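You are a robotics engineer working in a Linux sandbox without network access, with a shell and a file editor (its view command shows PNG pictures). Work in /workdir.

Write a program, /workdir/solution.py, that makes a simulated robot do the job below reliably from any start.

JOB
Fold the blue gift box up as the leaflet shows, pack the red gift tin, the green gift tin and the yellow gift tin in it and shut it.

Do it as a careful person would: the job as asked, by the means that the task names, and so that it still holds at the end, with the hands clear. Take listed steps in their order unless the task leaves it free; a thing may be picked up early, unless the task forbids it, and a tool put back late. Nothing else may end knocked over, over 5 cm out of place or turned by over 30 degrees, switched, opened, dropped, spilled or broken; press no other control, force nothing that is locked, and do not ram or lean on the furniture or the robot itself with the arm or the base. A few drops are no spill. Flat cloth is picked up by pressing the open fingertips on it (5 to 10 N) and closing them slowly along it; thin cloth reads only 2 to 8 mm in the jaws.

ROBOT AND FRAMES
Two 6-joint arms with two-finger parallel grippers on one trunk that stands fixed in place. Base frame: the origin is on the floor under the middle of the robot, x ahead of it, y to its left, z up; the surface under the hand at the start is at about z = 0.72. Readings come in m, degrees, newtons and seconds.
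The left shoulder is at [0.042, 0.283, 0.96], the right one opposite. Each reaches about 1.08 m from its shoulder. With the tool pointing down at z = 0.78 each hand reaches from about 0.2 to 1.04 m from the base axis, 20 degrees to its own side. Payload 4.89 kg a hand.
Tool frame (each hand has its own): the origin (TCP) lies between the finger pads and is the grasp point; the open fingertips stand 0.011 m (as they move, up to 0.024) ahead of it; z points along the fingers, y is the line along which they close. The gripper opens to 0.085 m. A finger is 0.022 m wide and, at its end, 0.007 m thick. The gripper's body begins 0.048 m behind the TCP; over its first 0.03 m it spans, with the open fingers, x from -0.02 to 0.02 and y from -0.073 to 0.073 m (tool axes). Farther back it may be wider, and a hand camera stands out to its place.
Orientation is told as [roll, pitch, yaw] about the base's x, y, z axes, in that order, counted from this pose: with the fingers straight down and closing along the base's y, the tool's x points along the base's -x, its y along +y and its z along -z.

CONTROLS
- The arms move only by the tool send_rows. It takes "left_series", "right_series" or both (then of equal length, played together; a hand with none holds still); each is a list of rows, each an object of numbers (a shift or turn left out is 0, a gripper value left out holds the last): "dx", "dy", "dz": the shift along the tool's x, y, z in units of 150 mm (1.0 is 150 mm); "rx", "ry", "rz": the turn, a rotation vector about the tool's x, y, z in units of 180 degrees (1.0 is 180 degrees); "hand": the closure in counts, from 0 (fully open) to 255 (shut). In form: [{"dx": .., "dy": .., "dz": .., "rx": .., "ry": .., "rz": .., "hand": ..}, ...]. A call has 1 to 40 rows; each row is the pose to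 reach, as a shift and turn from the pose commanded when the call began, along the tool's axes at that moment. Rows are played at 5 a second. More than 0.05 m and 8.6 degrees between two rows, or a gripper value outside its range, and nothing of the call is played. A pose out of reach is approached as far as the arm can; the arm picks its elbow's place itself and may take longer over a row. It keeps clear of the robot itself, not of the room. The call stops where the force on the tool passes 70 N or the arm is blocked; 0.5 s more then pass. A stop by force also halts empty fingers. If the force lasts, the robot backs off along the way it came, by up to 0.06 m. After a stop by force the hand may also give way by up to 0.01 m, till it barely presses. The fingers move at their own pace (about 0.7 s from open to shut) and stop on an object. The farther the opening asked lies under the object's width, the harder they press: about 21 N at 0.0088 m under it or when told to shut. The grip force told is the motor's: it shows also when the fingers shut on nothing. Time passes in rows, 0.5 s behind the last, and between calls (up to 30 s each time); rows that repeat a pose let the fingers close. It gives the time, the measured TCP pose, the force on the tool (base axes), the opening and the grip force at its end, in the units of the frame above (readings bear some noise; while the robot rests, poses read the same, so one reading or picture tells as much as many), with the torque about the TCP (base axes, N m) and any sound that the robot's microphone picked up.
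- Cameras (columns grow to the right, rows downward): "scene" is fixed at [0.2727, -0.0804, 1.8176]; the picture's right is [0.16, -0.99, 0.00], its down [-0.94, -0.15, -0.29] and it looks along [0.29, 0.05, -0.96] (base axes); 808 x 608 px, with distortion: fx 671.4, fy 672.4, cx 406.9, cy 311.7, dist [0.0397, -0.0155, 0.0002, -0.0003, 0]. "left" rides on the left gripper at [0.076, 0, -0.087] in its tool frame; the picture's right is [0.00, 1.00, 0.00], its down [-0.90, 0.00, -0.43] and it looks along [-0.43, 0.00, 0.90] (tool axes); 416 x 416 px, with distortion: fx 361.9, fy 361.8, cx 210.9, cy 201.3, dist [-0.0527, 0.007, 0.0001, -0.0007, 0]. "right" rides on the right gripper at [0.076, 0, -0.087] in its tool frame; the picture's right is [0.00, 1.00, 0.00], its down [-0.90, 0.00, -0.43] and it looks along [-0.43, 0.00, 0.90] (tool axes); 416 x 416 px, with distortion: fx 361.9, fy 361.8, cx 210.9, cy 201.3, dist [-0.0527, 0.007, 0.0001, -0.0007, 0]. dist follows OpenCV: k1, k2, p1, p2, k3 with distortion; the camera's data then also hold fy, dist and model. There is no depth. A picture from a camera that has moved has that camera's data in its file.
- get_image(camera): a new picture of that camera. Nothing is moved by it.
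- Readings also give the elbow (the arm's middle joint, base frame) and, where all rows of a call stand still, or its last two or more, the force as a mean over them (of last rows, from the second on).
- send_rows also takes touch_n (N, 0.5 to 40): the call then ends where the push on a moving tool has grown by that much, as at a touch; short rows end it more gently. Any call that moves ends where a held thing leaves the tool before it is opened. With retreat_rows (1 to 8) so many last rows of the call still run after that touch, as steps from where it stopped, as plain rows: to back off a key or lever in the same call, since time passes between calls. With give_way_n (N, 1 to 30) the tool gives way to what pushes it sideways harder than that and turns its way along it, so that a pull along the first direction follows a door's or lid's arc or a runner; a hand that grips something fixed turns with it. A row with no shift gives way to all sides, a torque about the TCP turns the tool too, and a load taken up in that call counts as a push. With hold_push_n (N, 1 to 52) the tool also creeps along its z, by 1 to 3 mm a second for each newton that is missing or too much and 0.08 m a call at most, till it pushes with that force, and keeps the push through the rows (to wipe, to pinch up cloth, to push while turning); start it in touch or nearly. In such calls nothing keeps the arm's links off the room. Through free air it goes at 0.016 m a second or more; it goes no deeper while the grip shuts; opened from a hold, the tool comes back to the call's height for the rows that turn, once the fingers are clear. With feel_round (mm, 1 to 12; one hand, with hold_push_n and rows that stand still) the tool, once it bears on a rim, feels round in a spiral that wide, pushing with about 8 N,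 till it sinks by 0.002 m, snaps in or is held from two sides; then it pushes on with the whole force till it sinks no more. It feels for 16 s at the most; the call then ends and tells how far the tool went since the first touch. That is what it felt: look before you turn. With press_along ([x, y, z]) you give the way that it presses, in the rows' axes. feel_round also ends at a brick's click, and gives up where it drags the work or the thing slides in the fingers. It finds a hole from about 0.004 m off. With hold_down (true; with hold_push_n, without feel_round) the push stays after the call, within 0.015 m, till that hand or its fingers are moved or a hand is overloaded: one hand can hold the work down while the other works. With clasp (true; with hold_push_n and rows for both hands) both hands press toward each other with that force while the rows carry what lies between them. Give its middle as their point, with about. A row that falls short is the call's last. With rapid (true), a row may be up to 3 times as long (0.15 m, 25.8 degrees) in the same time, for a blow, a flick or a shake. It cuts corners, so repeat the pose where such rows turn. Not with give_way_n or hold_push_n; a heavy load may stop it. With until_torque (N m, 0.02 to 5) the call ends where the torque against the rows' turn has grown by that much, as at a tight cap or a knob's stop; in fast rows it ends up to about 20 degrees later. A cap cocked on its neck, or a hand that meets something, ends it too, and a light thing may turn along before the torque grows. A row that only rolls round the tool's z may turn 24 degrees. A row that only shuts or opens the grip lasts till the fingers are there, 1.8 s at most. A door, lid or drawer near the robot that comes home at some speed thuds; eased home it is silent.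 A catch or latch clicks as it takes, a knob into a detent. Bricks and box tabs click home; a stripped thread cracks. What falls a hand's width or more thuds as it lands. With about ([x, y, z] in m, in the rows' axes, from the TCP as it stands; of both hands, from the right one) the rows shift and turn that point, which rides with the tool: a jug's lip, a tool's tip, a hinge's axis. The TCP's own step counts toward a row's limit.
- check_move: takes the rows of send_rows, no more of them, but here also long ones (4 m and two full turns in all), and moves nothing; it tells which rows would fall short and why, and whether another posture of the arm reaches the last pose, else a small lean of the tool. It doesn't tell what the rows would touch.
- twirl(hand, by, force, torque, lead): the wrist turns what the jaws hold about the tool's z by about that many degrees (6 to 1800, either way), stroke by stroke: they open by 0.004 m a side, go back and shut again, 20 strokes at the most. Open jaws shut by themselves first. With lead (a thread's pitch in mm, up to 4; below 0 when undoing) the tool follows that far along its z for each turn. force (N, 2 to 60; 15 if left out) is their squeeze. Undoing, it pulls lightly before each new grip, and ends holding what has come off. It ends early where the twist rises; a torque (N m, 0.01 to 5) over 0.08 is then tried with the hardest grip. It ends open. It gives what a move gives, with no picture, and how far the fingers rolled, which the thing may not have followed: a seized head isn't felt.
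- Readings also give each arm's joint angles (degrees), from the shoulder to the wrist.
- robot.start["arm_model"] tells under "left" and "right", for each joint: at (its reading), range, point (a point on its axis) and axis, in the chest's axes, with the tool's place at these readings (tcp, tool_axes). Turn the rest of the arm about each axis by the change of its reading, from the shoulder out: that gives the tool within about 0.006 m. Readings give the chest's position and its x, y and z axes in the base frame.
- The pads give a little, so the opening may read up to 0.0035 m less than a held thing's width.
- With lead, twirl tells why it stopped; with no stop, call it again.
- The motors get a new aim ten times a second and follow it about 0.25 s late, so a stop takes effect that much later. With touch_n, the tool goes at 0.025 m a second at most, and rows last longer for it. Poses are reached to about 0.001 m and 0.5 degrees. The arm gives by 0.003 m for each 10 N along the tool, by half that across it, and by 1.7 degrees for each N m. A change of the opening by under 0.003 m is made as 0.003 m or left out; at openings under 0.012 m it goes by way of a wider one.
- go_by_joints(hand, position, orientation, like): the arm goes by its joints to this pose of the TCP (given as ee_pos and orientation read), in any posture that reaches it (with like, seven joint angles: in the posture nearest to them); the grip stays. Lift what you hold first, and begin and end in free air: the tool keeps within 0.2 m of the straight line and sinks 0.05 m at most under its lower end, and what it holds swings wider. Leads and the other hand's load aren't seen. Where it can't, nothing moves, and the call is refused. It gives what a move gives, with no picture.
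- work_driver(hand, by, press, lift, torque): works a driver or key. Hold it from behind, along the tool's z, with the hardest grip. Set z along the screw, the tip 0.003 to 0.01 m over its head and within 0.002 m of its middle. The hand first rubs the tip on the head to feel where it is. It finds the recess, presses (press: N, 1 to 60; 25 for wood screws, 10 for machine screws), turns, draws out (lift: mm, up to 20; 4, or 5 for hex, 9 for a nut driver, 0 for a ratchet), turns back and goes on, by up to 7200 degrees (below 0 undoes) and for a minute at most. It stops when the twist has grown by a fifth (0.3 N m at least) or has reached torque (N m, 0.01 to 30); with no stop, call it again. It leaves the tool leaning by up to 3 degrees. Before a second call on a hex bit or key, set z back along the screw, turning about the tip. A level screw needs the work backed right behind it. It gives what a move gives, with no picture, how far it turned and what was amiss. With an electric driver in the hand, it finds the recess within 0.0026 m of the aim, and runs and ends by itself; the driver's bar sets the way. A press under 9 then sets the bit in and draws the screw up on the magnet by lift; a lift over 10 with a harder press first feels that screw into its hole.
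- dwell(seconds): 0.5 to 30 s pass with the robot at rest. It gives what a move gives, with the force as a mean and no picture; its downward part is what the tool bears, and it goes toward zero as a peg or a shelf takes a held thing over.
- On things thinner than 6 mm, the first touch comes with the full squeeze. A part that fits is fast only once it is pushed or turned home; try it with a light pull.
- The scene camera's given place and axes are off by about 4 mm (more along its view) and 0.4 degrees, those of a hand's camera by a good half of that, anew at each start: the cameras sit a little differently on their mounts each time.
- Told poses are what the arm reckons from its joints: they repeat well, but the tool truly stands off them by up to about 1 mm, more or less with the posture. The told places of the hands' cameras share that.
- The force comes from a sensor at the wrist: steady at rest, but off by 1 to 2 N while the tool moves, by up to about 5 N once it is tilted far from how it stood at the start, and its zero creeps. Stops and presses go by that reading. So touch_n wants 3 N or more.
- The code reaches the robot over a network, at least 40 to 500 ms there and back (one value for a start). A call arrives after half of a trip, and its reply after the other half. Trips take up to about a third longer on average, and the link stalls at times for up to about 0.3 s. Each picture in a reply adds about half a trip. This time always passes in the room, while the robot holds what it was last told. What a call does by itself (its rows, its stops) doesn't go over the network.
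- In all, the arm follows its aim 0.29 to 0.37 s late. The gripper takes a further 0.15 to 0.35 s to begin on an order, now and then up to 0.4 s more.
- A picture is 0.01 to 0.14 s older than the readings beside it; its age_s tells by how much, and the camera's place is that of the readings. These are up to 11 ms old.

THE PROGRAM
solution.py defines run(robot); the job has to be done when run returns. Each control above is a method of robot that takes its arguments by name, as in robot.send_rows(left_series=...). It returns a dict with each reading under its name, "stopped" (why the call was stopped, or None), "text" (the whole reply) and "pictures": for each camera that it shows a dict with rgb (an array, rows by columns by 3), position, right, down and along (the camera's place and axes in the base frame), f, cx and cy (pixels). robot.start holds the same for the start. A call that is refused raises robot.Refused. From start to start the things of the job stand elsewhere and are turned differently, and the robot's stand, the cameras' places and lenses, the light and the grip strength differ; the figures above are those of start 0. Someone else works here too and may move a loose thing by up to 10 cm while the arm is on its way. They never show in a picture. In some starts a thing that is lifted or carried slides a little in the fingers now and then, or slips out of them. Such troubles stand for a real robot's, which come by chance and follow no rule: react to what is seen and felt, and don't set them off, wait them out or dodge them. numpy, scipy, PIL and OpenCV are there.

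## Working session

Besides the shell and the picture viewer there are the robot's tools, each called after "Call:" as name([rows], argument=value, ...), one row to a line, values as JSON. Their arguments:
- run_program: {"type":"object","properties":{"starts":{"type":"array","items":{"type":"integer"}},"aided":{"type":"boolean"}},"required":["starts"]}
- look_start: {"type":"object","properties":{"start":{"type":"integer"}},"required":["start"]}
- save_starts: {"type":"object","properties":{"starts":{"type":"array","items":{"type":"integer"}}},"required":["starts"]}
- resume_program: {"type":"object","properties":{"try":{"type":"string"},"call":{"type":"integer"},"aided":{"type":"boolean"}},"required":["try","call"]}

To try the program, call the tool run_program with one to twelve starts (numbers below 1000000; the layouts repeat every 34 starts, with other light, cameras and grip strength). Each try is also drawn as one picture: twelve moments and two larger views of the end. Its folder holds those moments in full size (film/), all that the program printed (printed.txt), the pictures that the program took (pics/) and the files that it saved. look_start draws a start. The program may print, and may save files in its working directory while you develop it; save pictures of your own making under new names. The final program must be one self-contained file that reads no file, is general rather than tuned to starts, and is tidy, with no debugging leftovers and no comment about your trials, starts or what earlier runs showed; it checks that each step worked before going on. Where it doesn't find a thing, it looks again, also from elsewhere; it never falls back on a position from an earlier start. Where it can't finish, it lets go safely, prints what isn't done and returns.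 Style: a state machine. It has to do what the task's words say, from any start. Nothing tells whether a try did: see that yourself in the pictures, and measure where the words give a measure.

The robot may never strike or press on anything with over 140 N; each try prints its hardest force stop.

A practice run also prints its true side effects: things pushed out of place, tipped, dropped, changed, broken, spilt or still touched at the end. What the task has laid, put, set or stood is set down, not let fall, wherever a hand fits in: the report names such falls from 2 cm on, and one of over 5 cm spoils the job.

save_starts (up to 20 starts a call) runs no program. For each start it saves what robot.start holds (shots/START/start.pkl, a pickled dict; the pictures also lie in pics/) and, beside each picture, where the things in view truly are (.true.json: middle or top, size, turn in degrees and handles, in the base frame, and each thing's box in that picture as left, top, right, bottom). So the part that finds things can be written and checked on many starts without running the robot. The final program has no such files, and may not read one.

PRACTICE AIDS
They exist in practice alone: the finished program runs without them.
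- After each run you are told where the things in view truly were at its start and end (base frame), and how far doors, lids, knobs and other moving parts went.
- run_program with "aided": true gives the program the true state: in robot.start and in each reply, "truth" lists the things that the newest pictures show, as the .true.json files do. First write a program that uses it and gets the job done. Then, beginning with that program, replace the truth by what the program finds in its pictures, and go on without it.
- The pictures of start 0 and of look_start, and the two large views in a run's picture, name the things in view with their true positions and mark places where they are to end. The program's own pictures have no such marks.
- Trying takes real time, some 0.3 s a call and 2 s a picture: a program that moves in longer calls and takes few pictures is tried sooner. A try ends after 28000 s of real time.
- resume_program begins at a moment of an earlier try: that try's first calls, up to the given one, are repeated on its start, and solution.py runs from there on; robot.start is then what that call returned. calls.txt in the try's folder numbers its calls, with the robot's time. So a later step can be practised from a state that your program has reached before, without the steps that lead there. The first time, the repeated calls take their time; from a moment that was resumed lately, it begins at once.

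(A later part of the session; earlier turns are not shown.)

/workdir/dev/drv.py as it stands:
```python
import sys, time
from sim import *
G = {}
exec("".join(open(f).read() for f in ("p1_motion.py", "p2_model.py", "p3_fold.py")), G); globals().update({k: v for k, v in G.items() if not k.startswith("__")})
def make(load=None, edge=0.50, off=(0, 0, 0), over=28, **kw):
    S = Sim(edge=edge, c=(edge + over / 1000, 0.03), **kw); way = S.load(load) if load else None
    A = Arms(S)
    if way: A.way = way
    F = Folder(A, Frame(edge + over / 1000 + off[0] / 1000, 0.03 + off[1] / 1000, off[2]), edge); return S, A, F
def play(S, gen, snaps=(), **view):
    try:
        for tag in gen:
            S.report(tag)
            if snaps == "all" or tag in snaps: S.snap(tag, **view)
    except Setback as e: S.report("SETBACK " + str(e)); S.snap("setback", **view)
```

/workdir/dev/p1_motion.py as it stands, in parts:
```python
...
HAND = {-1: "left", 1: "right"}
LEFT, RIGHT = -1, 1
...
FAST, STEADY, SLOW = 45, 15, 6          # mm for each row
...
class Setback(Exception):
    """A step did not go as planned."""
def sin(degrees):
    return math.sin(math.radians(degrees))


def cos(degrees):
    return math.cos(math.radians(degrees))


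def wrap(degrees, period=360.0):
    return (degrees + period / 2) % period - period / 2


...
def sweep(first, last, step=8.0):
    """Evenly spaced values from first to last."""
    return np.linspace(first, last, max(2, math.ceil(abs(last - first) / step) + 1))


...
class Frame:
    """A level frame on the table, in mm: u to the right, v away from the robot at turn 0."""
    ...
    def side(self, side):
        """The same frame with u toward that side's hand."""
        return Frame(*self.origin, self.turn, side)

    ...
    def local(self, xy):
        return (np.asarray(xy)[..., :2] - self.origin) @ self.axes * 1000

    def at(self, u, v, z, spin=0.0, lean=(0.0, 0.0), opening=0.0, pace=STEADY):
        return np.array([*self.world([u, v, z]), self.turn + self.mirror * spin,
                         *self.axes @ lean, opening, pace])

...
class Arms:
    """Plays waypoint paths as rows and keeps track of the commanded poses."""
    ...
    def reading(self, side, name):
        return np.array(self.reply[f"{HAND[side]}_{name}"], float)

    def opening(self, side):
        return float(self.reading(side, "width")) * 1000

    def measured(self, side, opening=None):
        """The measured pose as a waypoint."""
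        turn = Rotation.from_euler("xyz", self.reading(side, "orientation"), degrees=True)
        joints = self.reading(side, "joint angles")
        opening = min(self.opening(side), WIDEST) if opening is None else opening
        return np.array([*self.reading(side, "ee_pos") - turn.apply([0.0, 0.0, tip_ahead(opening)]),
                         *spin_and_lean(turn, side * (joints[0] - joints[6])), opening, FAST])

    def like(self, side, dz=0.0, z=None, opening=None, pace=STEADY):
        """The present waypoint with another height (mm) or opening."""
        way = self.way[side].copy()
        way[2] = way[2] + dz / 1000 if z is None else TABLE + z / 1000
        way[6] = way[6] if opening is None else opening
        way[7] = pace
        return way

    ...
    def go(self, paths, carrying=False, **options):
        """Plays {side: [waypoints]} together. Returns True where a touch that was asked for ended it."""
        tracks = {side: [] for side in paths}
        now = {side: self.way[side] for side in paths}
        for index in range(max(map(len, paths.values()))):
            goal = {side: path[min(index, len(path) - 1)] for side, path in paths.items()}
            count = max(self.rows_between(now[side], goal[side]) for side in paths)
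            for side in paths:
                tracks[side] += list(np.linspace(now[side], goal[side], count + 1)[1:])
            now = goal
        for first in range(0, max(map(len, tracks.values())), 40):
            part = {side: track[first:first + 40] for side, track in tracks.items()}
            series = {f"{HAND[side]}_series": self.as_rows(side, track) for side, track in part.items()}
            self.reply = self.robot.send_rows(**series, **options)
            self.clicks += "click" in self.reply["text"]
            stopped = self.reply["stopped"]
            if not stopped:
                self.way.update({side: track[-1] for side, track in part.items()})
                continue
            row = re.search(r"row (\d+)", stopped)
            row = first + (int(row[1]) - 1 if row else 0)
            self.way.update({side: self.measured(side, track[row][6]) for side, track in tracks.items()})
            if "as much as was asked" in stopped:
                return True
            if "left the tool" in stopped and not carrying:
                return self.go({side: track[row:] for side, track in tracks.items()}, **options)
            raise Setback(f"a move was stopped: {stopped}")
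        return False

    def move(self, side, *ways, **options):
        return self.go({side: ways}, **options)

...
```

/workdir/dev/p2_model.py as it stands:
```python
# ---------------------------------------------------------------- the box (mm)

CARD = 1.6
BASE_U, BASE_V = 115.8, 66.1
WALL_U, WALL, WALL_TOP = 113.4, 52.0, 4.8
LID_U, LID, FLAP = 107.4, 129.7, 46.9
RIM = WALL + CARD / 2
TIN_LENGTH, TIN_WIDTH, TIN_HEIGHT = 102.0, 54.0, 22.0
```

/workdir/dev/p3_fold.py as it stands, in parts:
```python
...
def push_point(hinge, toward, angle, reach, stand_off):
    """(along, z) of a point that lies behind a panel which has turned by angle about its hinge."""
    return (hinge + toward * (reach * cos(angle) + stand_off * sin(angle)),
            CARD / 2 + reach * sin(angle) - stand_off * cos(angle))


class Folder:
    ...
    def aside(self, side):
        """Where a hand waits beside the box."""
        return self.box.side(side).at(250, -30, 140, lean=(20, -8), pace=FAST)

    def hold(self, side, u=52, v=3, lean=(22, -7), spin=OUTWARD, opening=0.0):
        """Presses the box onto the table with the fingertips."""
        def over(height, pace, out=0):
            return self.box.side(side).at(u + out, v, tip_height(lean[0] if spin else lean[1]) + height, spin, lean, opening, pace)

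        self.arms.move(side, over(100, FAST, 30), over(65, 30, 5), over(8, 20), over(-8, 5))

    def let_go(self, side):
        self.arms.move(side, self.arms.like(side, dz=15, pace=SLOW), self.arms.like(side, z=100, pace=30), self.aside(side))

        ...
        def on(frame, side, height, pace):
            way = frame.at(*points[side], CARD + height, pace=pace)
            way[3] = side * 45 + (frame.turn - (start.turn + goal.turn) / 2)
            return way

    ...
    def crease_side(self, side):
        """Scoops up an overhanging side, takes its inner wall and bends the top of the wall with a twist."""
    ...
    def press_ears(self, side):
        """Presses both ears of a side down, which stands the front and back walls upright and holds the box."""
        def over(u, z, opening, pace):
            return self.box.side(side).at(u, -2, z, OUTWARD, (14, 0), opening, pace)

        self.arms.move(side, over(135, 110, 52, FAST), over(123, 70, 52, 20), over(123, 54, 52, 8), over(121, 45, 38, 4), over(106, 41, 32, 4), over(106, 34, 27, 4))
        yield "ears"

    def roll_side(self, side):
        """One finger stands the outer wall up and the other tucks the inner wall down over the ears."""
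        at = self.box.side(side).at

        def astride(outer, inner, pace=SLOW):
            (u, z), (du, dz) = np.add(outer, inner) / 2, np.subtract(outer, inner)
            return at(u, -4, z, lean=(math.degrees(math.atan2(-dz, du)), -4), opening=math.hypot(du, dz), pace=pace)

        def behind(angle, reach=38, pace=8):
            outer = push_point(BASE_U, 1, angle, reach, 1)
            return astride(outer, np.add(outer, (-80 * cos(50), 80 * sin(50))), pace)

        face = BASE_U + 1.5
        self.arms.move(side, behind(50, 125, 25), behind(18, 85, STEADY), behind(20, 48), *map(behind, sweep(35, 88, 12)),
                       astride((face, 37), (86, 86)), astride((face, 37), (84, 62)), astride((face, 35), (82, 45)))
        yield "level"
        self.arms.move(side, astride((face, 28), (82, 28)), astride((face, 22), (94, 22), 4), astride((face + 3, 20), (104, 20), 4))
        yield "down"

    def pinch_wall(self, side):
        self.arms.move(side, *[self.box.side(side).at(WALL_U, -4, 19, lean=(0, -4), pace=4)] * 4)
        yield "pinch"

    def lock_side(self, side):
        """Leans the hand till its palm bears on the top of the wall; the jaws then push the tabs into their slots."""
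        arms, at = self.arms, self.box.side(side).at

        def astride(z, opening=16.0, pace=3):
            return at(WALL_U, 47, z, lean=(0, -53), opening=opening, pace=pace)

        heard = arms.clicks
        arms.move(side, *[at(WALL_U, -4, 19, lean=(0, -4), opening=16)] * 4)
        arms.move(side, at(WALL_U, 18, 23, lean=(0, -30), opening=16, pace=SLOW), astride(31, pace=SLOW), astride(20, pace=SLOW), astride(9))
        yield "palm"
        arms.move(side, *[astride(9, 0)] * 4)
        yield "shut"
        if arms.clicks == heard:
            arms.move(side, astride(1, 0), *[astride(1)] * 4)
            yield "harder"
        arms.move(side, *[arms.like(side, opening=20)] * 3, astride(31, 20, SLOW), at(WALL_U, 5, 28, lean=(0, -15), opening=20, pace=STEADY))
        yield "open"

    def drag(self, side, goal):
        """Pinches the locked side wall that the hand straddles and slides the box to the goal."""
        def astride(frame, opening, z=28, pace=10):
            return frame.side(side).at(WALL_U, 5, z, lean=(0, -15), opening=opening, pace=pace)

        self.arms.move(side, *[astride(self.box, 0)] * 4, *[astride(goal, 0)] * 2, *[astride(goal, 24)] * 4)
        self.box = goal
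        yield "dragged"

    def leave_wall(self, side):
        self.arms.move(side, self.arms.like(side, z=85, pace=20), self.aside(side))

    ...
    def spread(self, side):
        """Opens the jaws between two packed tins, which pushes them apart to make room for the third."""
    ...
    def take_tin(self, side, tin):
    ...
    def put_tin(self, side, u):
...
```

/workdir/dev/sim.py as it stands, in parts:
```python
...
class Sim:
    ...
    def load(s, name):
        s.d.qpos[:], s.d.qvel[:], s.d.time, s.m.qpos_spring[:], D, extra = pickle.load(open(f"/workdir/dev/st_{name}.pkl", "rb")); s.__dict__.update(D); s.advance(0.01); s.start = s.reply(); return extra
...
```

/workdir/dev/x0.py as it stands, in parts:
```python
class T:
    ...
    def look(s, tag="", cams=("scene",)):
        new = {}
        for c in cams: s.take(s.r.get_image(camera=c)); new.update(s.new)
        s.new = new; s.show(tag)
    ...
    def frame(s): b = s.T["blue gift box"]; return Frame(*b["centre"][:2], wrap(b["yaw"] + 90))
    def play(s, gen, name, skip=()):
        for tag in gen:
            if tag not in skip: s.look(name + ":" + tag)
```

View /workdir/v/a.png

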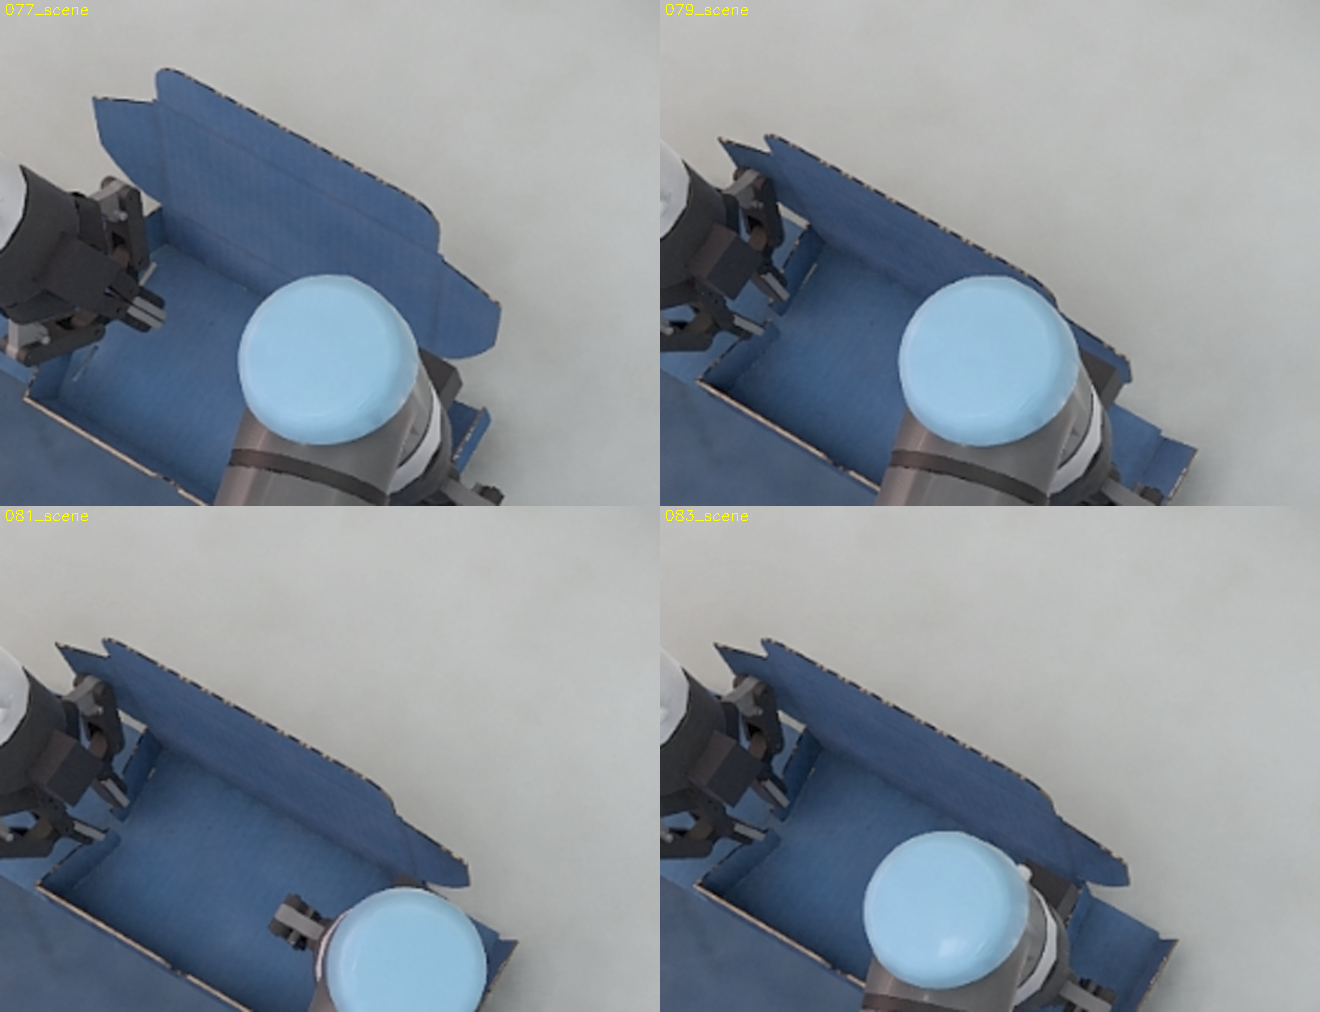

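```bash
cd /workdir/dev; cat t4.py; for r in 016 017 018 019 020 021 022; do echo == $r; cut -c1-190 ../runs/${r}_start31/printed.txt | head -12; done; ls ../runs/016_start31
```

```text
from drv import *
for w,off in ((72,(0,0,0)),):
    sd=RIGHT
    S,A,F=make(edge=0.555,over=24,off=off,angles=dict(bw=w,fw=w,lfe=77,lbe=77,rfe=77,rbe=77,row=34,rwt=5,riw=51))
    A.go({s:[F.aside(s)] for s in HAND}); S.report("start"); play(S,F.press_ears(-sd))
    play(S,F.roll_side(sd)); S.dump("roll",A.way)
    def w(S):
        S.report(str(F.box.local(A.measured(RIGHT)[:3]).round())+str(S.force("right").round(1)))
    S.watch=w
    next(F.lock_side(sd))
== 016
start t=186 ([0.573, -0.001, 0.721], -89.0, 0) rwt=59 riw=120 row=90 rfe=90 rbe=90 lbe=77 lfe=78 bw=83 fw=83 F [ 0  1 19] [-3 -1 15] clicks 0
10.1 18.4 [112.21665817  -5.00935882] 0.7403665143040354
lifted t=189 ([0.573, -0.001, 0.721], -89.0, 0) rwt=61 riw=119 row=90 rfe=90 lbe=77 lfe=78 llw=12 bw=84 fw=84 rbe=90 F [1 1 0] [-3 -3 14] clicks 0
ears t=194 ([0.573, -0.001, 0.721], -89.0, 0) rwt=61 riw=119 row=90 rfe=90 rbe=90 lbe=76 lfe=77 llw=3 F [1 1 6] [-4 -3 14] clicks 0
6.3 0.2791, -0.3388, 1.315]
left joints allow a turn about the tool's z of: [100.0, -250.0]
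chest position: [-0.0004, 0.0001, 0.9601]
chest axes: [[1.0, 0.0, 0.0005], [0.0, 1.0, 0.0], [-0.0005, 0.0, 1.0]]
down t=196 ([0.573, -0.001, 0.721], -89.0, 0) rwt=61 riw=119 row=90 rfe=90 lbe=76 lfe=77 llw=3 F [0 1 6] [-4 -5 24] clicks 0
6.3 .2791, -0.3388, 1.315]
right joints allow a turn about the tool's z of: [150.0, -190.0]
chest position: [-0.0005, 0.0001, 0.9601]
== 017
start t=165 ([0.573, -0.001, 0.721], -89.0, 0) lbe=77 lfe=78 riw=51 bw=75 fw=77 rwt=5 rfe=76 row=34 F [-1  2 20] [ 0 -1  0] clicks 0
up t=176 ([0.572, -0.001, 0.721], -89.0, 0) riw=51 rwt=5 row=85 rfe=88 rbe=88 lbe=77 lfe=78 bw=74 fw=77 F [-4  2 20] [ 0 -3  0] clicks 0
level t=180 ([0.572, -0.001, 0.721], -89.0, 0) rwt=8 riw=66 row=87 rfe=89 rbe=89 lbe=77 lfe=78 bw=74 fw=77 F [-4  2 20] [-1 -2  0] clicks 0
ears t=185 ([0.572, 0.0, 0.721], -89.0, 0) rwt=8 riw=67 row=86 lfe=79 rfe=90 lbe=78 rbe=90 llw=5 F [-1  1 10] [-1 -2  0] clicks 0
level2 t=188 ([0.572, 0.0, 0.721], -90.0, 0) rwt=14 riw=96 row=89 lfe=79 rfe=90 lbe=78 rbe=90 llw=5 F [-1  0  9] [ 0 -2  1] clicks 0
level3 t=190 ([0.572, 0.0, 0.721], -90.0, 0) rwt=14 riw=122 row=87 lfe=79 rfe=90 lbe=78 rbe=90 llw=5 F [-1  0  9] [ 0 -1  1] clicks 0
down t=192 ([0.572, 0.0, 0.721], -90.0, 0) riw=135 rwt=32 row=91 rfe=90 rbe=90 lfe=79 lbe=78 llw=5 F [-1  1  9] [1 3 4] clicks 0
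home t=194 ([0.573, -0.001, 0.721], -90.0, 0) riw=127 row=90 rwt=52 rfe=90 rbe=90 lfe=78 lbe=76 llw=5 F [-1  0  9] [ 1 -2  6] clicks 0
pinch t=196 ([0.573, -0.001, 0.721], -90.0, 0) riw=125 row=90 rwt=54 rfe=90 rbe=90 lfe=78 lbe=76 llw=5 F [-1  1  9] [-1  0  6] clicks 0
free t=200 ([0.572, -0.002, 0.723], -90.0, 1) lfe=78 lbe=76 llw=4 fw=91 bw=91 lid=-2 rwt=28 F [-1  2  8] [ 0 -1 -1] clicks 0
swapped t=210 ([0.573, -0.002, 0.721], -90.0, 0) rbe=82 rfe=83 row=51 riw=75 bw=82 rwt=28 fw=84 lid=-1 llw=8 F [0 0 1] [-4 -2 19] clicks 0
crease:rest t=229 ([0.574, -0.002, 0.721], -90.0, 0) row=51 riw=75 rfe=79 rbe=77 liw=51 rwt=28 bw=76 fw=79 lwt=4 llw=8 lfe=78 F [-1  0 -1] [-2 -2 19] clicks 0
== 018
start t=186 ([0.573, -0.001, 0.721], -89.0, 0) rwt=54 riw=121 row=90 rfe=90 lbe=77 lfe=78 bw=82 fw=82 F [ 0  1 19] [-3 -1 15] clicks 0
11.5 [112.3  41.2] 22.3 []
leaning t=190 ([0.589, 0.0, 0.721], -80.0, 0) riw=126 row=90 rwt=54 rfe=90 lfe=78 lbe=77 fw=84 bw=84 F [ 9  1 18] [-7  1  0] clicks 0
12.0 [112.3  41.4] 22.2 []
24 t=193 ([0.589, 0.0, 0.721], -80.0, 0) riw=125 row=90 rwt=54 rfe=90 lfe=78 lbe=77 fw=84 bw=84 F [10  1 17] [-8 -3 12] clicks 0
12.0 [112.3  41.5] 21.9 []
21 t=194 ([0.589, 0.0, 0.721], -80.0, 0) riw=125 row=90 rwt=55 rfe=90 lfe=78 lbe=77 fw=84 bw=84 F [10  1 17] [-8 -3 18] clicks 0
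12.4 [112.3  41.7] 21.7 []
18 t=196 ([0.588, 0.0, 0.721], -80.0, 0) riw=124 row=90 rwt=55 rfe=90 lfe=78 lbe=77 fw=84 bw=84 F [10  1 17] [-8 -4 23] clicks 0
12.0 [112.3  41.8] 21.4 []
15 t=197 ([0.588, 0.0, 0.721], -80.0, 0) riw=124 row=90 rwt=56 rfe=90 lfe=78 lbe=77 fw=84 bw=84 F [10  1 17] [-8 -4 30] clicks 0
12.0 [112.5  41.5] 20.5 []
== 019
start t=186 ([0.573, -0.001, 0.721], -89.0, 0) rwt=54 riw=121 row=90 rfe=90 lbe=77 lfe=78 bw=82 fw=82 F [ 0  1 19] [-3 -1 15] clicks 0
13.700000000000001 [112.7  -4.9] 13.5 []
loose t=189 ([0.573, -0.001, 0.721], -89.0, 0) riw=121 row=90 rwt=52 rfe=90 lbe=77 lfe=78 bw=84 fw=84 F [ 0  2 20] [ 0  1 -1] clicks 0
13.700000000000001 [112.3  47.2] 17.6 []
leaning t=191 ([0.573, -0.001, 0.721], -89.0, 0) riw=124 row=90 rwt=48 lbe=77 lfe=78 rfe=90 bw=84 fw=84 F [ 0  2 20] [-1 -1  0] clicks 0
13.700000000000001 [112.2  46.6] 14.2 []
28 t=194 ([0.573, -0.001, 0.721], -89.0, 0) riw=124 row=90 rwt=48 lbe=77 lfe=78 rfe=90 bw=84 fw=84 F [ 0  2 20] [ 0 -1  1] clicks 0
13.700000000000001 [112.6  45.2] 10.6 []
25 t=195 ([0.573, -0.001, 0.721], -89.0, 0) riw=125 row=90 rwt=48 lbe=77 lfe=78 rfe=90 bw=84 fw=84 F [-1  2 20] [ 0 -1  1] clicks 0
13.700000000000001 [112.3  45.1] 8.1 []
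22 t=197 ([0.573, -0.001, 0.721], -89.0, 0) riw=125 row=90 rwt=48 lbe=77 lfe=78 rfe=90 bw=84 fw=84 F [ 0  2 20] [ 0 -1  2] clicks 0
13.2 [112.5  44.7] 6.7 []
== 020
start t=186 ([0.573, -0.001, 0.721], -89.0, 0) rwt=54 riw=121 row=90 rfe=90 lbe=77 lfe=78 bw=82 fw=82 F [ 0  1 19] [-3 -1 15] clicks 0
13.700000000000001 [112.7  -4.9] 13.5 [ 1. -4. -0.] [ 0.06 -0.01 -0.01] []
loose t=189 ([0.573, -0.001, 0.721], -89.0, 0) riw=121 row=90 rwt=52 rfe=90 lbe=77 lfe=78 bw=84 fw=84 F [ 0  2 20] [ 0  1 -1] clicks 0
13.700000000000001 [113.2  46.1] 32.9 [  1. -48.  -1.] [0.26 0.03 0.3 ] []
leaning t=192 ([0.573, -0.001, 0.721], -89.0, 0) rwt=46 riw=124 row=90 lbe=77 rfe=90 lfe=78 bw=84 fw=84 F [ 0  2 20] [-1 -1  1] clicks 0
13.700000000000001 [113.2  45.3] 28.2 [  1. -48.  -1.] [0.22 0.11 0.23] []
28 t=194 ([0.573, -0.001, 0.721], -89.0, 0) rwt=48 riw=123 row=90 rfe=90 lbe=77 lfe=78 bw=84 fw=84 F [ 0  2 20] [ 0 -1  2] clicks 0
13.700000000000001 [113.9  45.5] 25.5 [  1. -48.  -1.] [0.23 0.1  0.26] []
25 t=195 ([0.573, -0.001, 0.721], -89.0, 0) rwt=49 riw=124 row=90 rfe=90 lbe=77 lfe=78 bw=84 fw=84 F [ 0  2 20] [ 0 -1  2] clicks 0
13.700000000000001 [113.1  45.8] 22.2 [  1. -48.  -1.] [0.22 0.1  0.24] []
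22 t=197 ([0.573, -0.001, 0.721], -89.0, 0) riw=124 row=90 rwt=48 rfe=90 lbe=77 lfe=78 bw=84 fw=84 F [ 0  2 19] [ 0 -1  2] clicks 0
13.700000000000001 [112.9  45.6] 19.7 [  1. -48.  -1.] [0.2  0.1  0.23] []
== 021
start t=186 ([0.573, -0.001, 0.721], -89.0, 0) rwt=54 riw=121 row=90 rfe=90 lbe=77 lfe=78 bw=82 fw=82 F [ 0  1 19] [-3 -1 15] clicks 0
13.700000000000001 [112.7  -4.9] 13.6 [ 1. -4. -0.] [ 0.04 -0.01  0.  ] []
loose t=189 ([0.573, -0.001, 0.721], -89.0, 0) riw=121 row=90 rwt=52 rfe=90 lbe=77 lfe=78 bw=84 fw=84 F [ 0  2 20] [ 0  1 -1] clicks 0
13.700000000000001 [113.2  45.1] 32.8 [  1. -53.  -1.] [ 0.24 -0.03  0.31] []
leaning t=191 ([0.573, -0.001, 0.721], -89.0, 0) rwt=47 riw=123 row=90 rfe=90 lbe=77 lfe=78 bw=84 fw=84 F [ 0  2 20] [-2 -1  1] clicks 0
13.700000000000001 [113.   45.4] 20.4 [  1. -52.  -1.] [0.22 0.3  0.27] []
18 t=194 ([0.573, -0.001, 0.721], -89.0, 0) riw=122 row=90 rwt=51 rfe=90 lbe=77 lfe=78 bw=84 fw=84 F [ 0  2 20] [0 0 7] clicks 0
13.700000000000001 [113.   45.3] 19.1 [  1. -52.  -1.] [0.18 0.65 0.24] []
14 t=196 ([0.573, -0.001, 0.721], -89.0, 0) riw=105 row=89 rwt=69 rfe=90 lbe=77 lfe=78 bw=84 fw=84 F [ 0  1 19] [ 0  0 13] clicks 0
13.700000000000001 [112.9  45.3] 18.2 [  1. -52.  -1.] [0.18 0.86 0.2 ] []
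11 t=197 ([0.573, -0.001, 0.721], -89.0, 0) riw=98 row=89 rwt=76 rfe=90 lbe=77 lfe=78 bw=84 fw=84 F [ 0  2 19] [ 0  0 20] clicks 0
13.700000000000001 [112.8  45.1] 17.7 [  1. -52.  -1.] [0.19 1.18 0.25] []
== 022
start t=186 ([0.573, -0.001, 0.721], -89.0, 0) rwt=54 riw=121 row=90 rfe=90 lbe=77 lfe=78 bw=82 fw=82 F [ 0  1 19] [-3 -1 15] clicks 0
13.700000000000001 [112.7  -4.9] 13.5 [ 1. -4. -0.] [ 0.06 -0.01 -0.01] []
loose t=189 ([0.573, -0.001, 0.721], -89.0, 0) riw=121 row=90 rwt=52 rfe=90 lbe=77 lfe=78 bw=84 fw=84 F [ 0  2 20] [ 0  1 -1] clicks 0
13.700000000000001 [112.9  45.4] 33.2 [  1. -53.  -1.] [ 0.24 -0.01  0.33] []
leaning t=191 ([0.573, -0.001, 0.721], -89.0, 0) rwt=47 riw=123 row=90 rfe=90 lbe=77 lfe=78 bw=84 fw=84 F [ 0  1 19] [-2 -1  1] clicks 0
13.700000000000001 [112.9  45.9] 19.3 [  1. -52.  -1.] [0.26 0.67 0.35] []
14 t=194 ([0.573, -0.001, 0.721], -89.0, 0) riw=110 row=90 rwt=64 rfe=90 lbe=77 lfe=78 bw=84 fw=84 F [ 0  2 19] [ 1 -2 14] clicks 0
6.3 [114.1  46.1] 18.9 [  0. -52.  -0.] [ 0.06 -0.1  -0.21] []
14 t=196 ([0.573, -0.001, 0.721], -89.0, 0) riw=108 row=90 rwt=72 rfe=90 lbe=77 lfe=78 bw=84 fw=84 F [ 0  1 19] [ 2 -1 10] clicks 0
6.3 [114.2  46.1] 18.7 [  0. -52.  -1.] [ 0.06  0.86 -0.22] []
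11 t=198 ([0.573, -0.001, 0.721], -89.0, 0) riw=107 row=90 rwt=74 rfe=90 lbe=77 lfe=78 bw=84 fw=84 F [ 0  2 20] [ 4 -4 17] clicks 0
6.3 [114.3  46. ] 18.2 [  0. -52.  -1.] [0.04 0.93 0.06] []
calls.txt
film
film.png
pics
printed.txt
solution.py
```

```bash
cd /workdir/dev; python - <<'EOF'
s=open("p1_motion.py").read()
old=s[s.index("            row = re.search"):s.index("        return False\n")]
new='''            row = re.search(r"row (\\d+)", stopped)
            row = first + (int(row[1]) - 1 if row else 0)
            rest = {side: tracks[side][row:] if side in tracks else [self.way[side]] for side in HAND}
            self.way = {side: self.measured(side, rest[side][0][6]) for side in HAND}
            if "left the tool" in stopped and not carrying:
                return self.go(rest, **options)
            raise Setback(f"a move was stopped: {stopped}")
'''
s=s.replace(old,new).replace("        return False\n","").replace(" Returns True where a touch that was asked for ended it."," A hand that only lost touch with the card goes on.")
open("p1_motion.py","w").write(s)
s=open("p3_fold.py").read()
old=s[s.index("    def roll_side"):s.index("    def pinch_wall")]
new='''    def astride_wall(self, side, outer, inner, pace=SLOW):
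        """The pose with one fingertip at each of these points (u, z)."""
        (u, z), (du, dz) = np.add(outer, inner) / 2, np.subtract(outer, inner)
        return self.box.side(side).at(u, -4, z, lean=(math.degrees(math.atan2(-dz, du)), -4), opening=math.hypot(du, dz), pace=pace)

    def raise_side(self, side):
        """One finger stands the outer wall up while the other comes to lie over the inner wall."""
        def behind(angle, reach=38, pace=8):
            outer = push_point(BASE_U, 1, angle, reach, 1)
            return self.astride_wall(side, outer, np.add(outer, (-80 * cos(50), 80 * sin(50))), pace)

        self.arms.move(side, behind(50, 125, 25), behind(14, 85, STEADY), behind(15, 50), *map(behind, sweep(35, 88, 12)),
                       self.astride_wall(side, (WALL_FACE, 37), (86, 86)), self.astride_wall(side, (WALL_FACE, 37), (84, 68)))
        yield "up"

    def roll_side(self, side):
        """The inner finger tucks the inner wall down over the ears, and the jaws close on the double wall."""
        astride = self.astride_wall
        self.arms.move(side, astride(side, (WALL_FACE, 35), (82, 45)), astride(side, (WALL_FACE, 28), (82, 28)),
                       astride(side, (WALL_FACE, 22), (94, 22), 4), astride(side, (WALL_FACE + 3, 20), (104, 20), 4))
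        yield "down"
        self.arms.move(side, *[self.box.side(side).at(WALL_U, -4, 19, lean=(0, -4), pace=4)] * 4)
        yield "pinch"

'''
s=s.replace(old,new)
old=s[s.index("    def pinch_wall"):s.index("    def lock_side")]
s=s.replace(old,"")
s=s.replace('''        arms.move(side, *[at(WALL_U, -4, 19, lean=(0, -4), opening=16)] * 4)
        arms.move(side, at(WALL_U, 18,''','''        arms.move(side, *[at(WALL_U, -4, 19, lean=(0, -4), opening=16)] * 5, at(WALL_U, 18,''')
open("p3_fold.py","w").write(s)
s=open("p2_model.py").read().replace("RIM = ","WALL_FACE = BASE_U + 1.5\nRIM = ")
open("p2_model.py","w").write(s)
EOF
cat > x1.py <<'EOF'
def run(robot):
    A = Arms(robot); t = T(robot, A); EDGE = 0.555; ALL = ("scene", "left", "right")
    A.way[LEFT][6] = 0
    A.move(LEFT, A.like(LEFT, dz=30)); A.way[LEFT] = A.measured(LEFT, 0)
    A.move(LEFT, A.like(LEFT, z=100)); t.look("start"); F = Folder(A, t.frame(), EDGE)
    def tin(name):
        x = t.T[name + " gift tin"]; return Frame(*x["centre"][:2], wrap(x["yaw"], 180))
    try:
        F.hold(LEFT); t.play(F.raise_side(RIGHT), "raise")
        A.move(LEFT, A.like(LEFT, z=100)); t.play(F.press_ears(LEFT), "ears")
        t.play(F.roll_side(RIGHT), "roll")
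        A.move(LEFT, A.like(LEFT, z=100)); F.hold(LEFT); t.look("held")
        t.play(F.lock_side(RIGHT), "lock"); F.leave_wall(RIGHT); F.let_go(LEFT); t.look("one", ALL); F.box = t.frame()
        F.hold(RIGHT); t.play(F.crease_side(LEFT), "crease", ("fork", "twist", "raise")); t.play(F.raise_side(LEFT), "raise"); t.play(F.roll_side(LEFT), "roll")
        t.play(F.lock_side(LEFT), "lock"); F.let_go(RIGHT); t.look("two"); F.box = t.frame()
        t.play(F.drag(LEFT, Frame(EDGE + 0.09, 0, 0)), "drag"); F.leave_wall(LEFT); t.look("open", ALL)
    except Setback as e: print(e); t.look("setback", ALL)
EOF
cat p1_motion.py p2_model.py p3_fold.py x0.py x1.py > ../solution.py
```

```text
(no output)
```

Call:
resume_program(try="runs/015_start31", call=54, aided=true)

```text
start 31: the program ran to its end; ended at 288 s after 58 calls; force stops 0; side effects: none; picture: runs/024_start31/film.png
truly, at the start (base frame, m): blue gift box middle [0.694, 0.019, 0.721], turned -87.0 degrees; red gift tin middle [0.671, -0.384, 0.731], turned 179.0 degrees; blue gift box inside top [0.698, 0.02, 0.722], turned -87.0 degrees; green gift tin middle [0.825, -0.295, 0.731], turned -81.0 degrees; yellow gift tin middle [0.856, 0.404, 0.731], turned 53.0 degrees; blue gift box right front ear middle [0.61, -0.127, 0.721], turned to -0.0 degrees (shut 90.0, open 0.0); blue gift box left inner wall middle [0.685, 0.217, 0.721], turned to 0.0 degrees (shut 90.0, open 0.0); blue gift box right inner wall middle [0.703, -0.179, 0.721], turned to 0.0 degrees (shut 90.0, open 0.0); blue gift box left wall top middle [0.686, 0.189, 0.721], turned to 0.0 degrees (shut 90.0, open 0.0); blue gift box right wall top middle [0.701, -0.151, 0.721], turned to 0.0 degrees (shut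 90.0, open 0.0); blue gift box left outer wall middle [0.687, 0.161, 0.721], turned to 0.0 degrees (shut 90.0, open 0.0); blue gift box right outer wall middle [0.7, -0.122, 0.721], turned to 0.0 degrees (shut 90.0, open 0.0); blue gift box left front ear middle [0.597, 0.158, 0.721], turned to -0.0 degrees (shut 90.0, open 0.0); blue gift box left back ear middle [0.778, 0.166, 0.721], turned to 0.0 degrees (shut 90.0, open 0.0); blue gift box front wall middle [0.602, 0.015, 0.721], turned to 0.0 degrees (shut 90.0, open 0.0); blue gift box right back ear middle [0.791, -0.119, 0.721], turned to 0.0 degrees (shut 90.0, open 0.0)
truly, at the end (base frame, m): blue gift box middle [0.647, 0.009, 0.721], turned -92.0 degrees; red gift tin middle [0.671, -0.384, 0.731], turned 179.0 degrees; blue gift box inside top [0.651, 0.009, 0.722], turned -92.0 degrees; green gift tin middle [0.825, -0.295, 0.731], turned -81.0 degrees; yellow gift tin middle [0.856, 0.404, 0.731], turned 53.0 degrees; blue gift box left wall top middle [0.653, 0.157, 0.764], turned to 39.8 degrees (shut 90.0, open 0.0); blue gift box left inner wall middle [0.652, 0.132, 0.772], turned to 75.9 degrees (shut 90.0, open 0.0); blue gift box left lid wing middle [0.723, 0.133, 0.841], turned to 8.3 degrees (shut 90.0, open 0.0); blue gift box left outer wall middle [0.652, 0.141, 0.741], turned to 51.3 degrees (shut 90.0, open 0.0); blue gift box left front ear middle [0.614, 0.126, 0.747], turned to 85.5 degrees (shut 90.0, open 0.0); blue gift box left back ear middle [0.69, 0.123, 0.747], turned to 85.4 degrees (shut 90.0, open 0.0); blue gift box right wall top middle [0.643, -0.105, 0.773], turned to 93.9 degrees (shut 90.0, open 0.0); blue gift box right front ear middle [0.605, -0.103, 0.747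], turned to 89.6 degrees (shut 90.0, open 0.0); blue gift box right lid wing middle [0.716, -0.121, 0.841], turned to -1.0 degrees (shut 90.0, open 0.0); blue gift box right outer wall middle [0.643, -0.107, 0.747], turned to 89.5 degrees (shut 90.0, open 0.0); blue gift box lid middle [0.721, 0.006, 0.838], turned to -0.8 degrees (shut 90.0, open 0.0)
truly, parts that move: blue gift box right front ear turns from 90 (shut) to 0 (open) degrees: -0 at the start, -0 to 90 on the way, 89.6 at the end; blue gift box left inner wall turns from 90 (shut) to 0 (open) degrees: 0 at the start, 0 to 137.7 on the way, 75.9 at the end; blue gift box right inner wall turns from 90 (shut) to 0 (open) degrees: 0 at the start, 0 to 136.2 on the way, 85.3 at the end; blue gift box left wall top turns from 90 (shut) to 0 (open) degrees: 0 at the start, 0 to 82.4 on the way, 39.8 at the end; blue gift box right wall top turns from 90 (shut) to 0 (open) degrees: 0 at the start, 0 to 94.6 on the way, 93.9 at the end; blue gift box left outer wall turns from 90 (shut) to 0 (open) degrees: 0 at the start, 0 to 90.6 on the way, 51.3 at the end; blue gift box right outer wall turns from 90 (shut) to 0 (open) degrees: 0 at the start, 0 to 90.6 on the way, 89.5 at the end; blue gift box left front ear turns from 90 (shut) to 0 (open) degrees: -0 at the start, -0 to 92 on the way, 85.5 at the end
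.0, 0) rwt=53 riw=126 row=90 rfe=90 rbe=90 lbe=91 lfe=91 bw=92 fw=92 F [-4  2 20] [2 0 0] clicks 0
lock:palm t=201 ([0.572, -0.001, 0.721], -89.0, 0) rbe=90 row=89 riw=97 rwt=77 rfe=90 lbe=77 lfe=78 bw=86 fw=86 F [-2  1 19] [ 1  0 26] clicks 0
lock:shut t=203 ([0.572, -0.001, 0.721], -89.0, 0) rbe=90 riw=101 row=90 rwt=79 rfe=90 lbe=77 lfe=78 bw=86 fw=86 F [-1  0 18] [-3 -2 25] clicks 0
lock:harder t=206 ([0.572, -0.001, 0.721], -89.0, 0) rbe=90 riw=86 row=90 rwt=95 rfe=90 lbe=77 lfe=78 bw=87 fw=87 F [-1  0 19] [ 4 -1 40] clicks 1
lock:open t=212 ([0.572, -0.001, 0.721], -89.0, 0) rwt=94 row=90 riw=85 rfe=90 rbe=90 lbe=77 lfe=78 bw=87 fw=87 F [-2  1 20] [ 1 -1  0] clicks 1
one t=219 ([0.571, -0.001, 0.721], -89.0, 0) llw=8 rwt=94 lfe=78 rfe=90 row=90 riw=85 lbe=77 F [0 0 1] [0 0 0] clicks 1
crease:rest t=244 ([0.574, -0.001, 0.721], -90.0, 0) riw=85 row=90 rwt=94 rfe=90 liw=50 fw=86 llw=8 bw=86 lwt=6 lfe=81 low=32 F [ 0  0 -1] [-1 -2 17] clicks 1
raise:up t=252 ([0.574, -0.001, 0.721], -90.0, 0) lwt=9 liw=66 low=88 riw=85 lfe=89 row=90 rwt=94 lbe=89 rfe=90 fw=87 bw=86 F [1 3 2] [-1 -2 17] clicks 1
roll:down t=257 ([0.574, 0.001, 0.721], -90.0, 0) lwt=25 liw=138 low=91 lfe=90 riw=85 lbe=90 row=90 rwt=94 rfe=90 fw=87 bw=87 F [ 0 -2  2] [-1 -2 18] clicks 1
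roll:pinch t=259 ([0.574, 0.001, 0.721], -90.0, 0) lwt=52 liw=127 low=90 lfe=90 riw=85 lbe=90 row=90 rwt=94 rfe=90 fw=87 bw=87 F [0 7 3] [-1 -2 18] clicks 1
lock:palm t=264 ([0.574, 0.001, 0.721], -90.0, 0) lbe=90 liw=88 low=89 lwt=82 riw=85 row=90 rwt=94 lfe=90 rfe=90 fw=87 bw=87 F [ 3 -2 22] [ 0 -2 17] clicks 1
lock:shut t=266 ([0.574, 0.001, 0.721], -90.0, 0) lbe=90 liw=102 low=90 lwt=74 riw=85 row=90 rwt=94 lfe=90 rfe=90 fw=87 bw=87 F [ 4  1 26] [ 1 -1 16] clicks 1
lock:harder t=269 ([0.574, 0.001, 0.721], -90.0, 0) lbe=90 liw=105 low=90 lwt=74 riw=85 row=90 rwt=94 lfe=90 rfe=90 fw=87 bw=87 F [ 6  2 44] [ 0 -1 17] clicks 1
lock:open t=274 ([0.574, 0.001, 0.721], -90.0, 0) lwt=55 liw=105 low=89 lfe=90 riw=85 lbe=90 row=90 rwt=94 rfe=90 fw=87 bw=87 F [ 1 -1 -1] [-1 -2 18] clicks 1
two t=279 ([0.573, 0.004, 0.721], -90.0, 0) lwt=55 liw=101 low=88 lfe=89 lbe=89 llw=8 fw=87 bw=87 lid=-1 rwt=94 F [ 0  0 -1] [0 0 0] clicks 1
drag:dragged t=284 ([0.649, 0.007, 0.721], -90.0, 0) lwt=53 liw=97 low=88 lfe=89 lbe=89 llw=8 fw=87 bw=87 rfe=90 F [ 1 -1  0] [ 0  0 -1] clicks 1
open t=287 ([0.647, 0.009, 0.721], -92.0, 0) lwt=40 liw=76 llw=8 low=51 lfe=86 lbe=85 rwt=94 rfe=90 row=90 riw=85 F [1 0 0] [ 0  0 -1] clicks 1
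```

```bash
cd /workdir; head -11 runs/024_start31/printed.txt; tail -3 runs/024_start31/calls.txt
```

```text
start t=168 ([0.572, -0.001, 0.721], -89.0, 0) riw=51 rwt=5 llw=12 rfe=76 lbe=77 lfe=78 row=34 rbe=76 bw=75 fw=77 F [0 1 1] [0 0 0] clicks 0
raise:up t=178 ([0.572, -0.001, 0.721], -89.0, 0) rwt=8 riw=67 row=88 rfe=89 rbe=89 lfe=78 lbe=77 fw=76 bw=74 F [-4  2 19] [-1 -2  0] clicks 0
ears:ears t=184 ([0.573, 0.0, 0.721], -90.0, 0) rwt=8 riw=70 row=85 lfe=92 rfe=90 lbe=91 rbe=90 llw=6 F [-2  2 14] [-1 -2  0] clicks 0
roll:down t=188 ([0.573, -0.001, 0.721], -90.0, 0) rwt=30 riw=136 row=91 rfe=90 rbe=90 lfe=92 lbe=91 low=1 llw=7 F [ 0  0 14] [1 4 0] clicks 0
roll:pinch t=190 ([0.573, -0.002, 0.721], -90.0, 0) rwt=52 riw=128 row=91 rfe=90 rbe=90 lfe=92 lbe=91 low=2 llw=7 F [ 0  0 13] [ 1 -3  1] clicks 0
held t=196 ([0.571, -0.001, 0.721], -89.0, 0) rwt=53 riw=126 row=90 rfe=90 rbe=90 lbe=91 lfe=91 bw=92 fw=92 F [-4  2 20] [2 0 0] clicks 0
lock:palm t=201 ([0.572, -0.001, 0.721], -89.0, 0) rbe=90 row=89 riw=97 rwt=77 rfe=90 lbe=77 lfe=78 bw=86 fw=86 F [-2  1 19] [ 1  0 26] clicks 0
lock:shut t=203 ([0.572, -0.001, 0.721], -89.0, 0) rbe=90 riw=101 row=90 rwt=79 rfe=90 lbe=77 lfe=78 bw=86 fw=86 F [-1  0 18] [-3 -2 25] clicks 0
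lock:harder t=206 ([0.572, -0.001, 0.721], -89.0, 0) rbe=90 riw=86 row=90 rwt=95 rfe=90 lbe=77 lfe=78 bw=87 fw=87 F [-1  0 19] [ 4 -1 40] clicks 1
lock:open t=212 ([0.572, -0.001, 0.721], -89.0, 0) rwt=94 row=90 riw=85 rfe=90 rbe=90 lbe=77 lfe=78 bw=87 fw=87 F [-2  1 20] [ 1 -1  0] clicks 1
one t=219 ([0.571, -0.001, 0.721], -89.0, 0) llw=8 rwt=94 lfe=78 rfe=90 row=90 riw=85 lbe=77 F [0 0 1] [0 0 0] clicks 1
110 287.0 s get_image
111 287.3 s get_image
112 287.6 s get_image
```

```bash
cd /workdir/dev; python - <<'EOF'
s=open("p3_fold.py").read()
old=s[s.index("    def lock_side"):s.index("    def drag")]
new='''    def lock_side(self, side):
        """Leans the hand till its palm bears on the top of the wall. The jaws bring the tabs over their slots, and as
        they open again the palm drives them home."""
        arms, at = self.arms, self.box.side(side).at

        def astride(z, opening=0.0, pace=3):
            return at(WALL_U, 47, z, lean=(0, -53), opening=opening, pace=pace)

        heard = arms.clicks
        arms.move(side, *[at(WALL_U, -4, 19, lean=(0, -4), opening=15)] * 5, at(WALL_U, 18, 23, lean=(0, -30), opening=15, pace=SLOW),
                  astride(31, 15, SLOW))
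        for depth in (2, -2, -5):
            arms.move(side, astride(20, 15, SLOW), *[astride(20)] * 5, astride(depth), astride(depth))
            yield "pressed"
            arms.move(side, *[astride(depth, 14)] * 5, astride(depth - 2, 14))
            yield "released"
            if arms.clicks > heard:
                break
        arms.move(side, *[arms.like(side, opening=20)] * 3, astride(31, 20, SLOW), at(WALL_U, 5, 28, lean=(0, -15), opening=20, pace=STEADY))
        yield "open"

'''
s=s.replace(old,new)
open("p3_fold.py","w").write(s)
EOF
cat > x1.py <<'EOF'
def run(robot):
    A = Arms(robot); t = T(robot, A); EDGE = 0.555; ALL = ("scene", "left", "right")
    A.way[LEFT][6] = 0
    A.move(LEFT, A.like(LEFT, dz=30)); A.way[LEFT] = A.measured(LEFT, 0)
    A.move(LEFT, A.like(LEFT, z=100)); t.look("start"); F = Folder(A, t.frame(), EDGE)
    def tin(name):
        x = t.T[name + " gift tin"]; return Frame(*x["centre"][:2], wrap(x["yaw"], 180))
    def tins(): print([(F.box.local(x["centre"]).round(1).tolist(), x["centre"][2], x["yaw"], x["tilt"]) for n, x in t.T.items() if "tin" in n])
    try:
        F.hold(LEFT); list(F.raise_side(RIGHT))
        A.move(LEFT, A.like(LEFT, z=100)); list(F.press_ears(LEFT))
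        list(F.roll_side(RIGHT))
        A.move(LEFT, A.like(LEFT, z=100)); F.hold(LEFT); t.look("held")
        t.play(F.lock_side(RIGHT), "lock"); F.leave_wall(RIGHT); F.let_go(LEFT); t.look("one"); F.box = t.frame()
        F.hold(RIGHT); list(F.crease_side(LEFT)); list(F.raise_side(LEFT)); t.play(F.roll_side(LEFT), "roll", ("down",))
        t.play(F.lock_side(LEFT), "lock"); F.let_go(RIGHT)
        t.play(F.drag(LEFT, Frame(EDGE + 0.09, 0, 0)), "drag"); F.leave_wall(LEFT); t.look("open", ALL); F.box = t.frame()
        for name, side, u in (("red", RIGHT, -45), ("green", RIGHT, 45), ("yellow", LEFT, 0)):
            if not u: t.play(F.spread(RIGHT), "spread"); tins(); A.move(RIGHT, F.aside(RIGHT))
            list(F.take_tin(side, tin(name))); print(A.opening(side), A.reading(side, "force"))
            t.play(F.put_tin(side, u), name, ("down",)); tins()
        A.move(LEFT, F.aside(LEFT)); t.look("packed", ALL); tins()
    except Setback as e: print(e); t.look("setback", ALL)
EOF
cat p1_motion.py p2_model.py p3_fold.py x0.py x1.py > ../solution.py; cat ../shots/31/pics/000_scene.true.json | python -c "
import json,sys
for t in json.load(sys.stdin)['things'][:4]: print(t)"
```

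```text
{'name': 'blue gift box', 'centre': [0.694, 0.019, 0.721], 'size': [0.231, 0.132, 0.002], 'yaw': -87.0, 'tilt': 0, 'foot_top_z': [0.72, 0.722], 'box': [210, 314, 377, 439]}
{'name': 'red gift tin', 'centre': [0.671, -0.384, 0.731], 'size': [0.102, 0.054, 0.022], 'yaw': 179.0, 'tilt': 0, 'foot_top_z': [0.72, 0.742], 'box': [485, 483, 544, 558]}
{'name': 'blue gift box inside', 'top': [0.698, 0.02, 0.722], 'size': [0.192, 0.106], 'yaw': -87.0}
{'name': 'green gift tin', 'centre': [0.825, -0.295, 0.731], 'size': [0.102, 0.054, 0.022], 'yaw': -81.0, 'tilt': 0, 'foot_top_z': [0.72, 0.742], 'box': [473, 377, 542, 429]}
```

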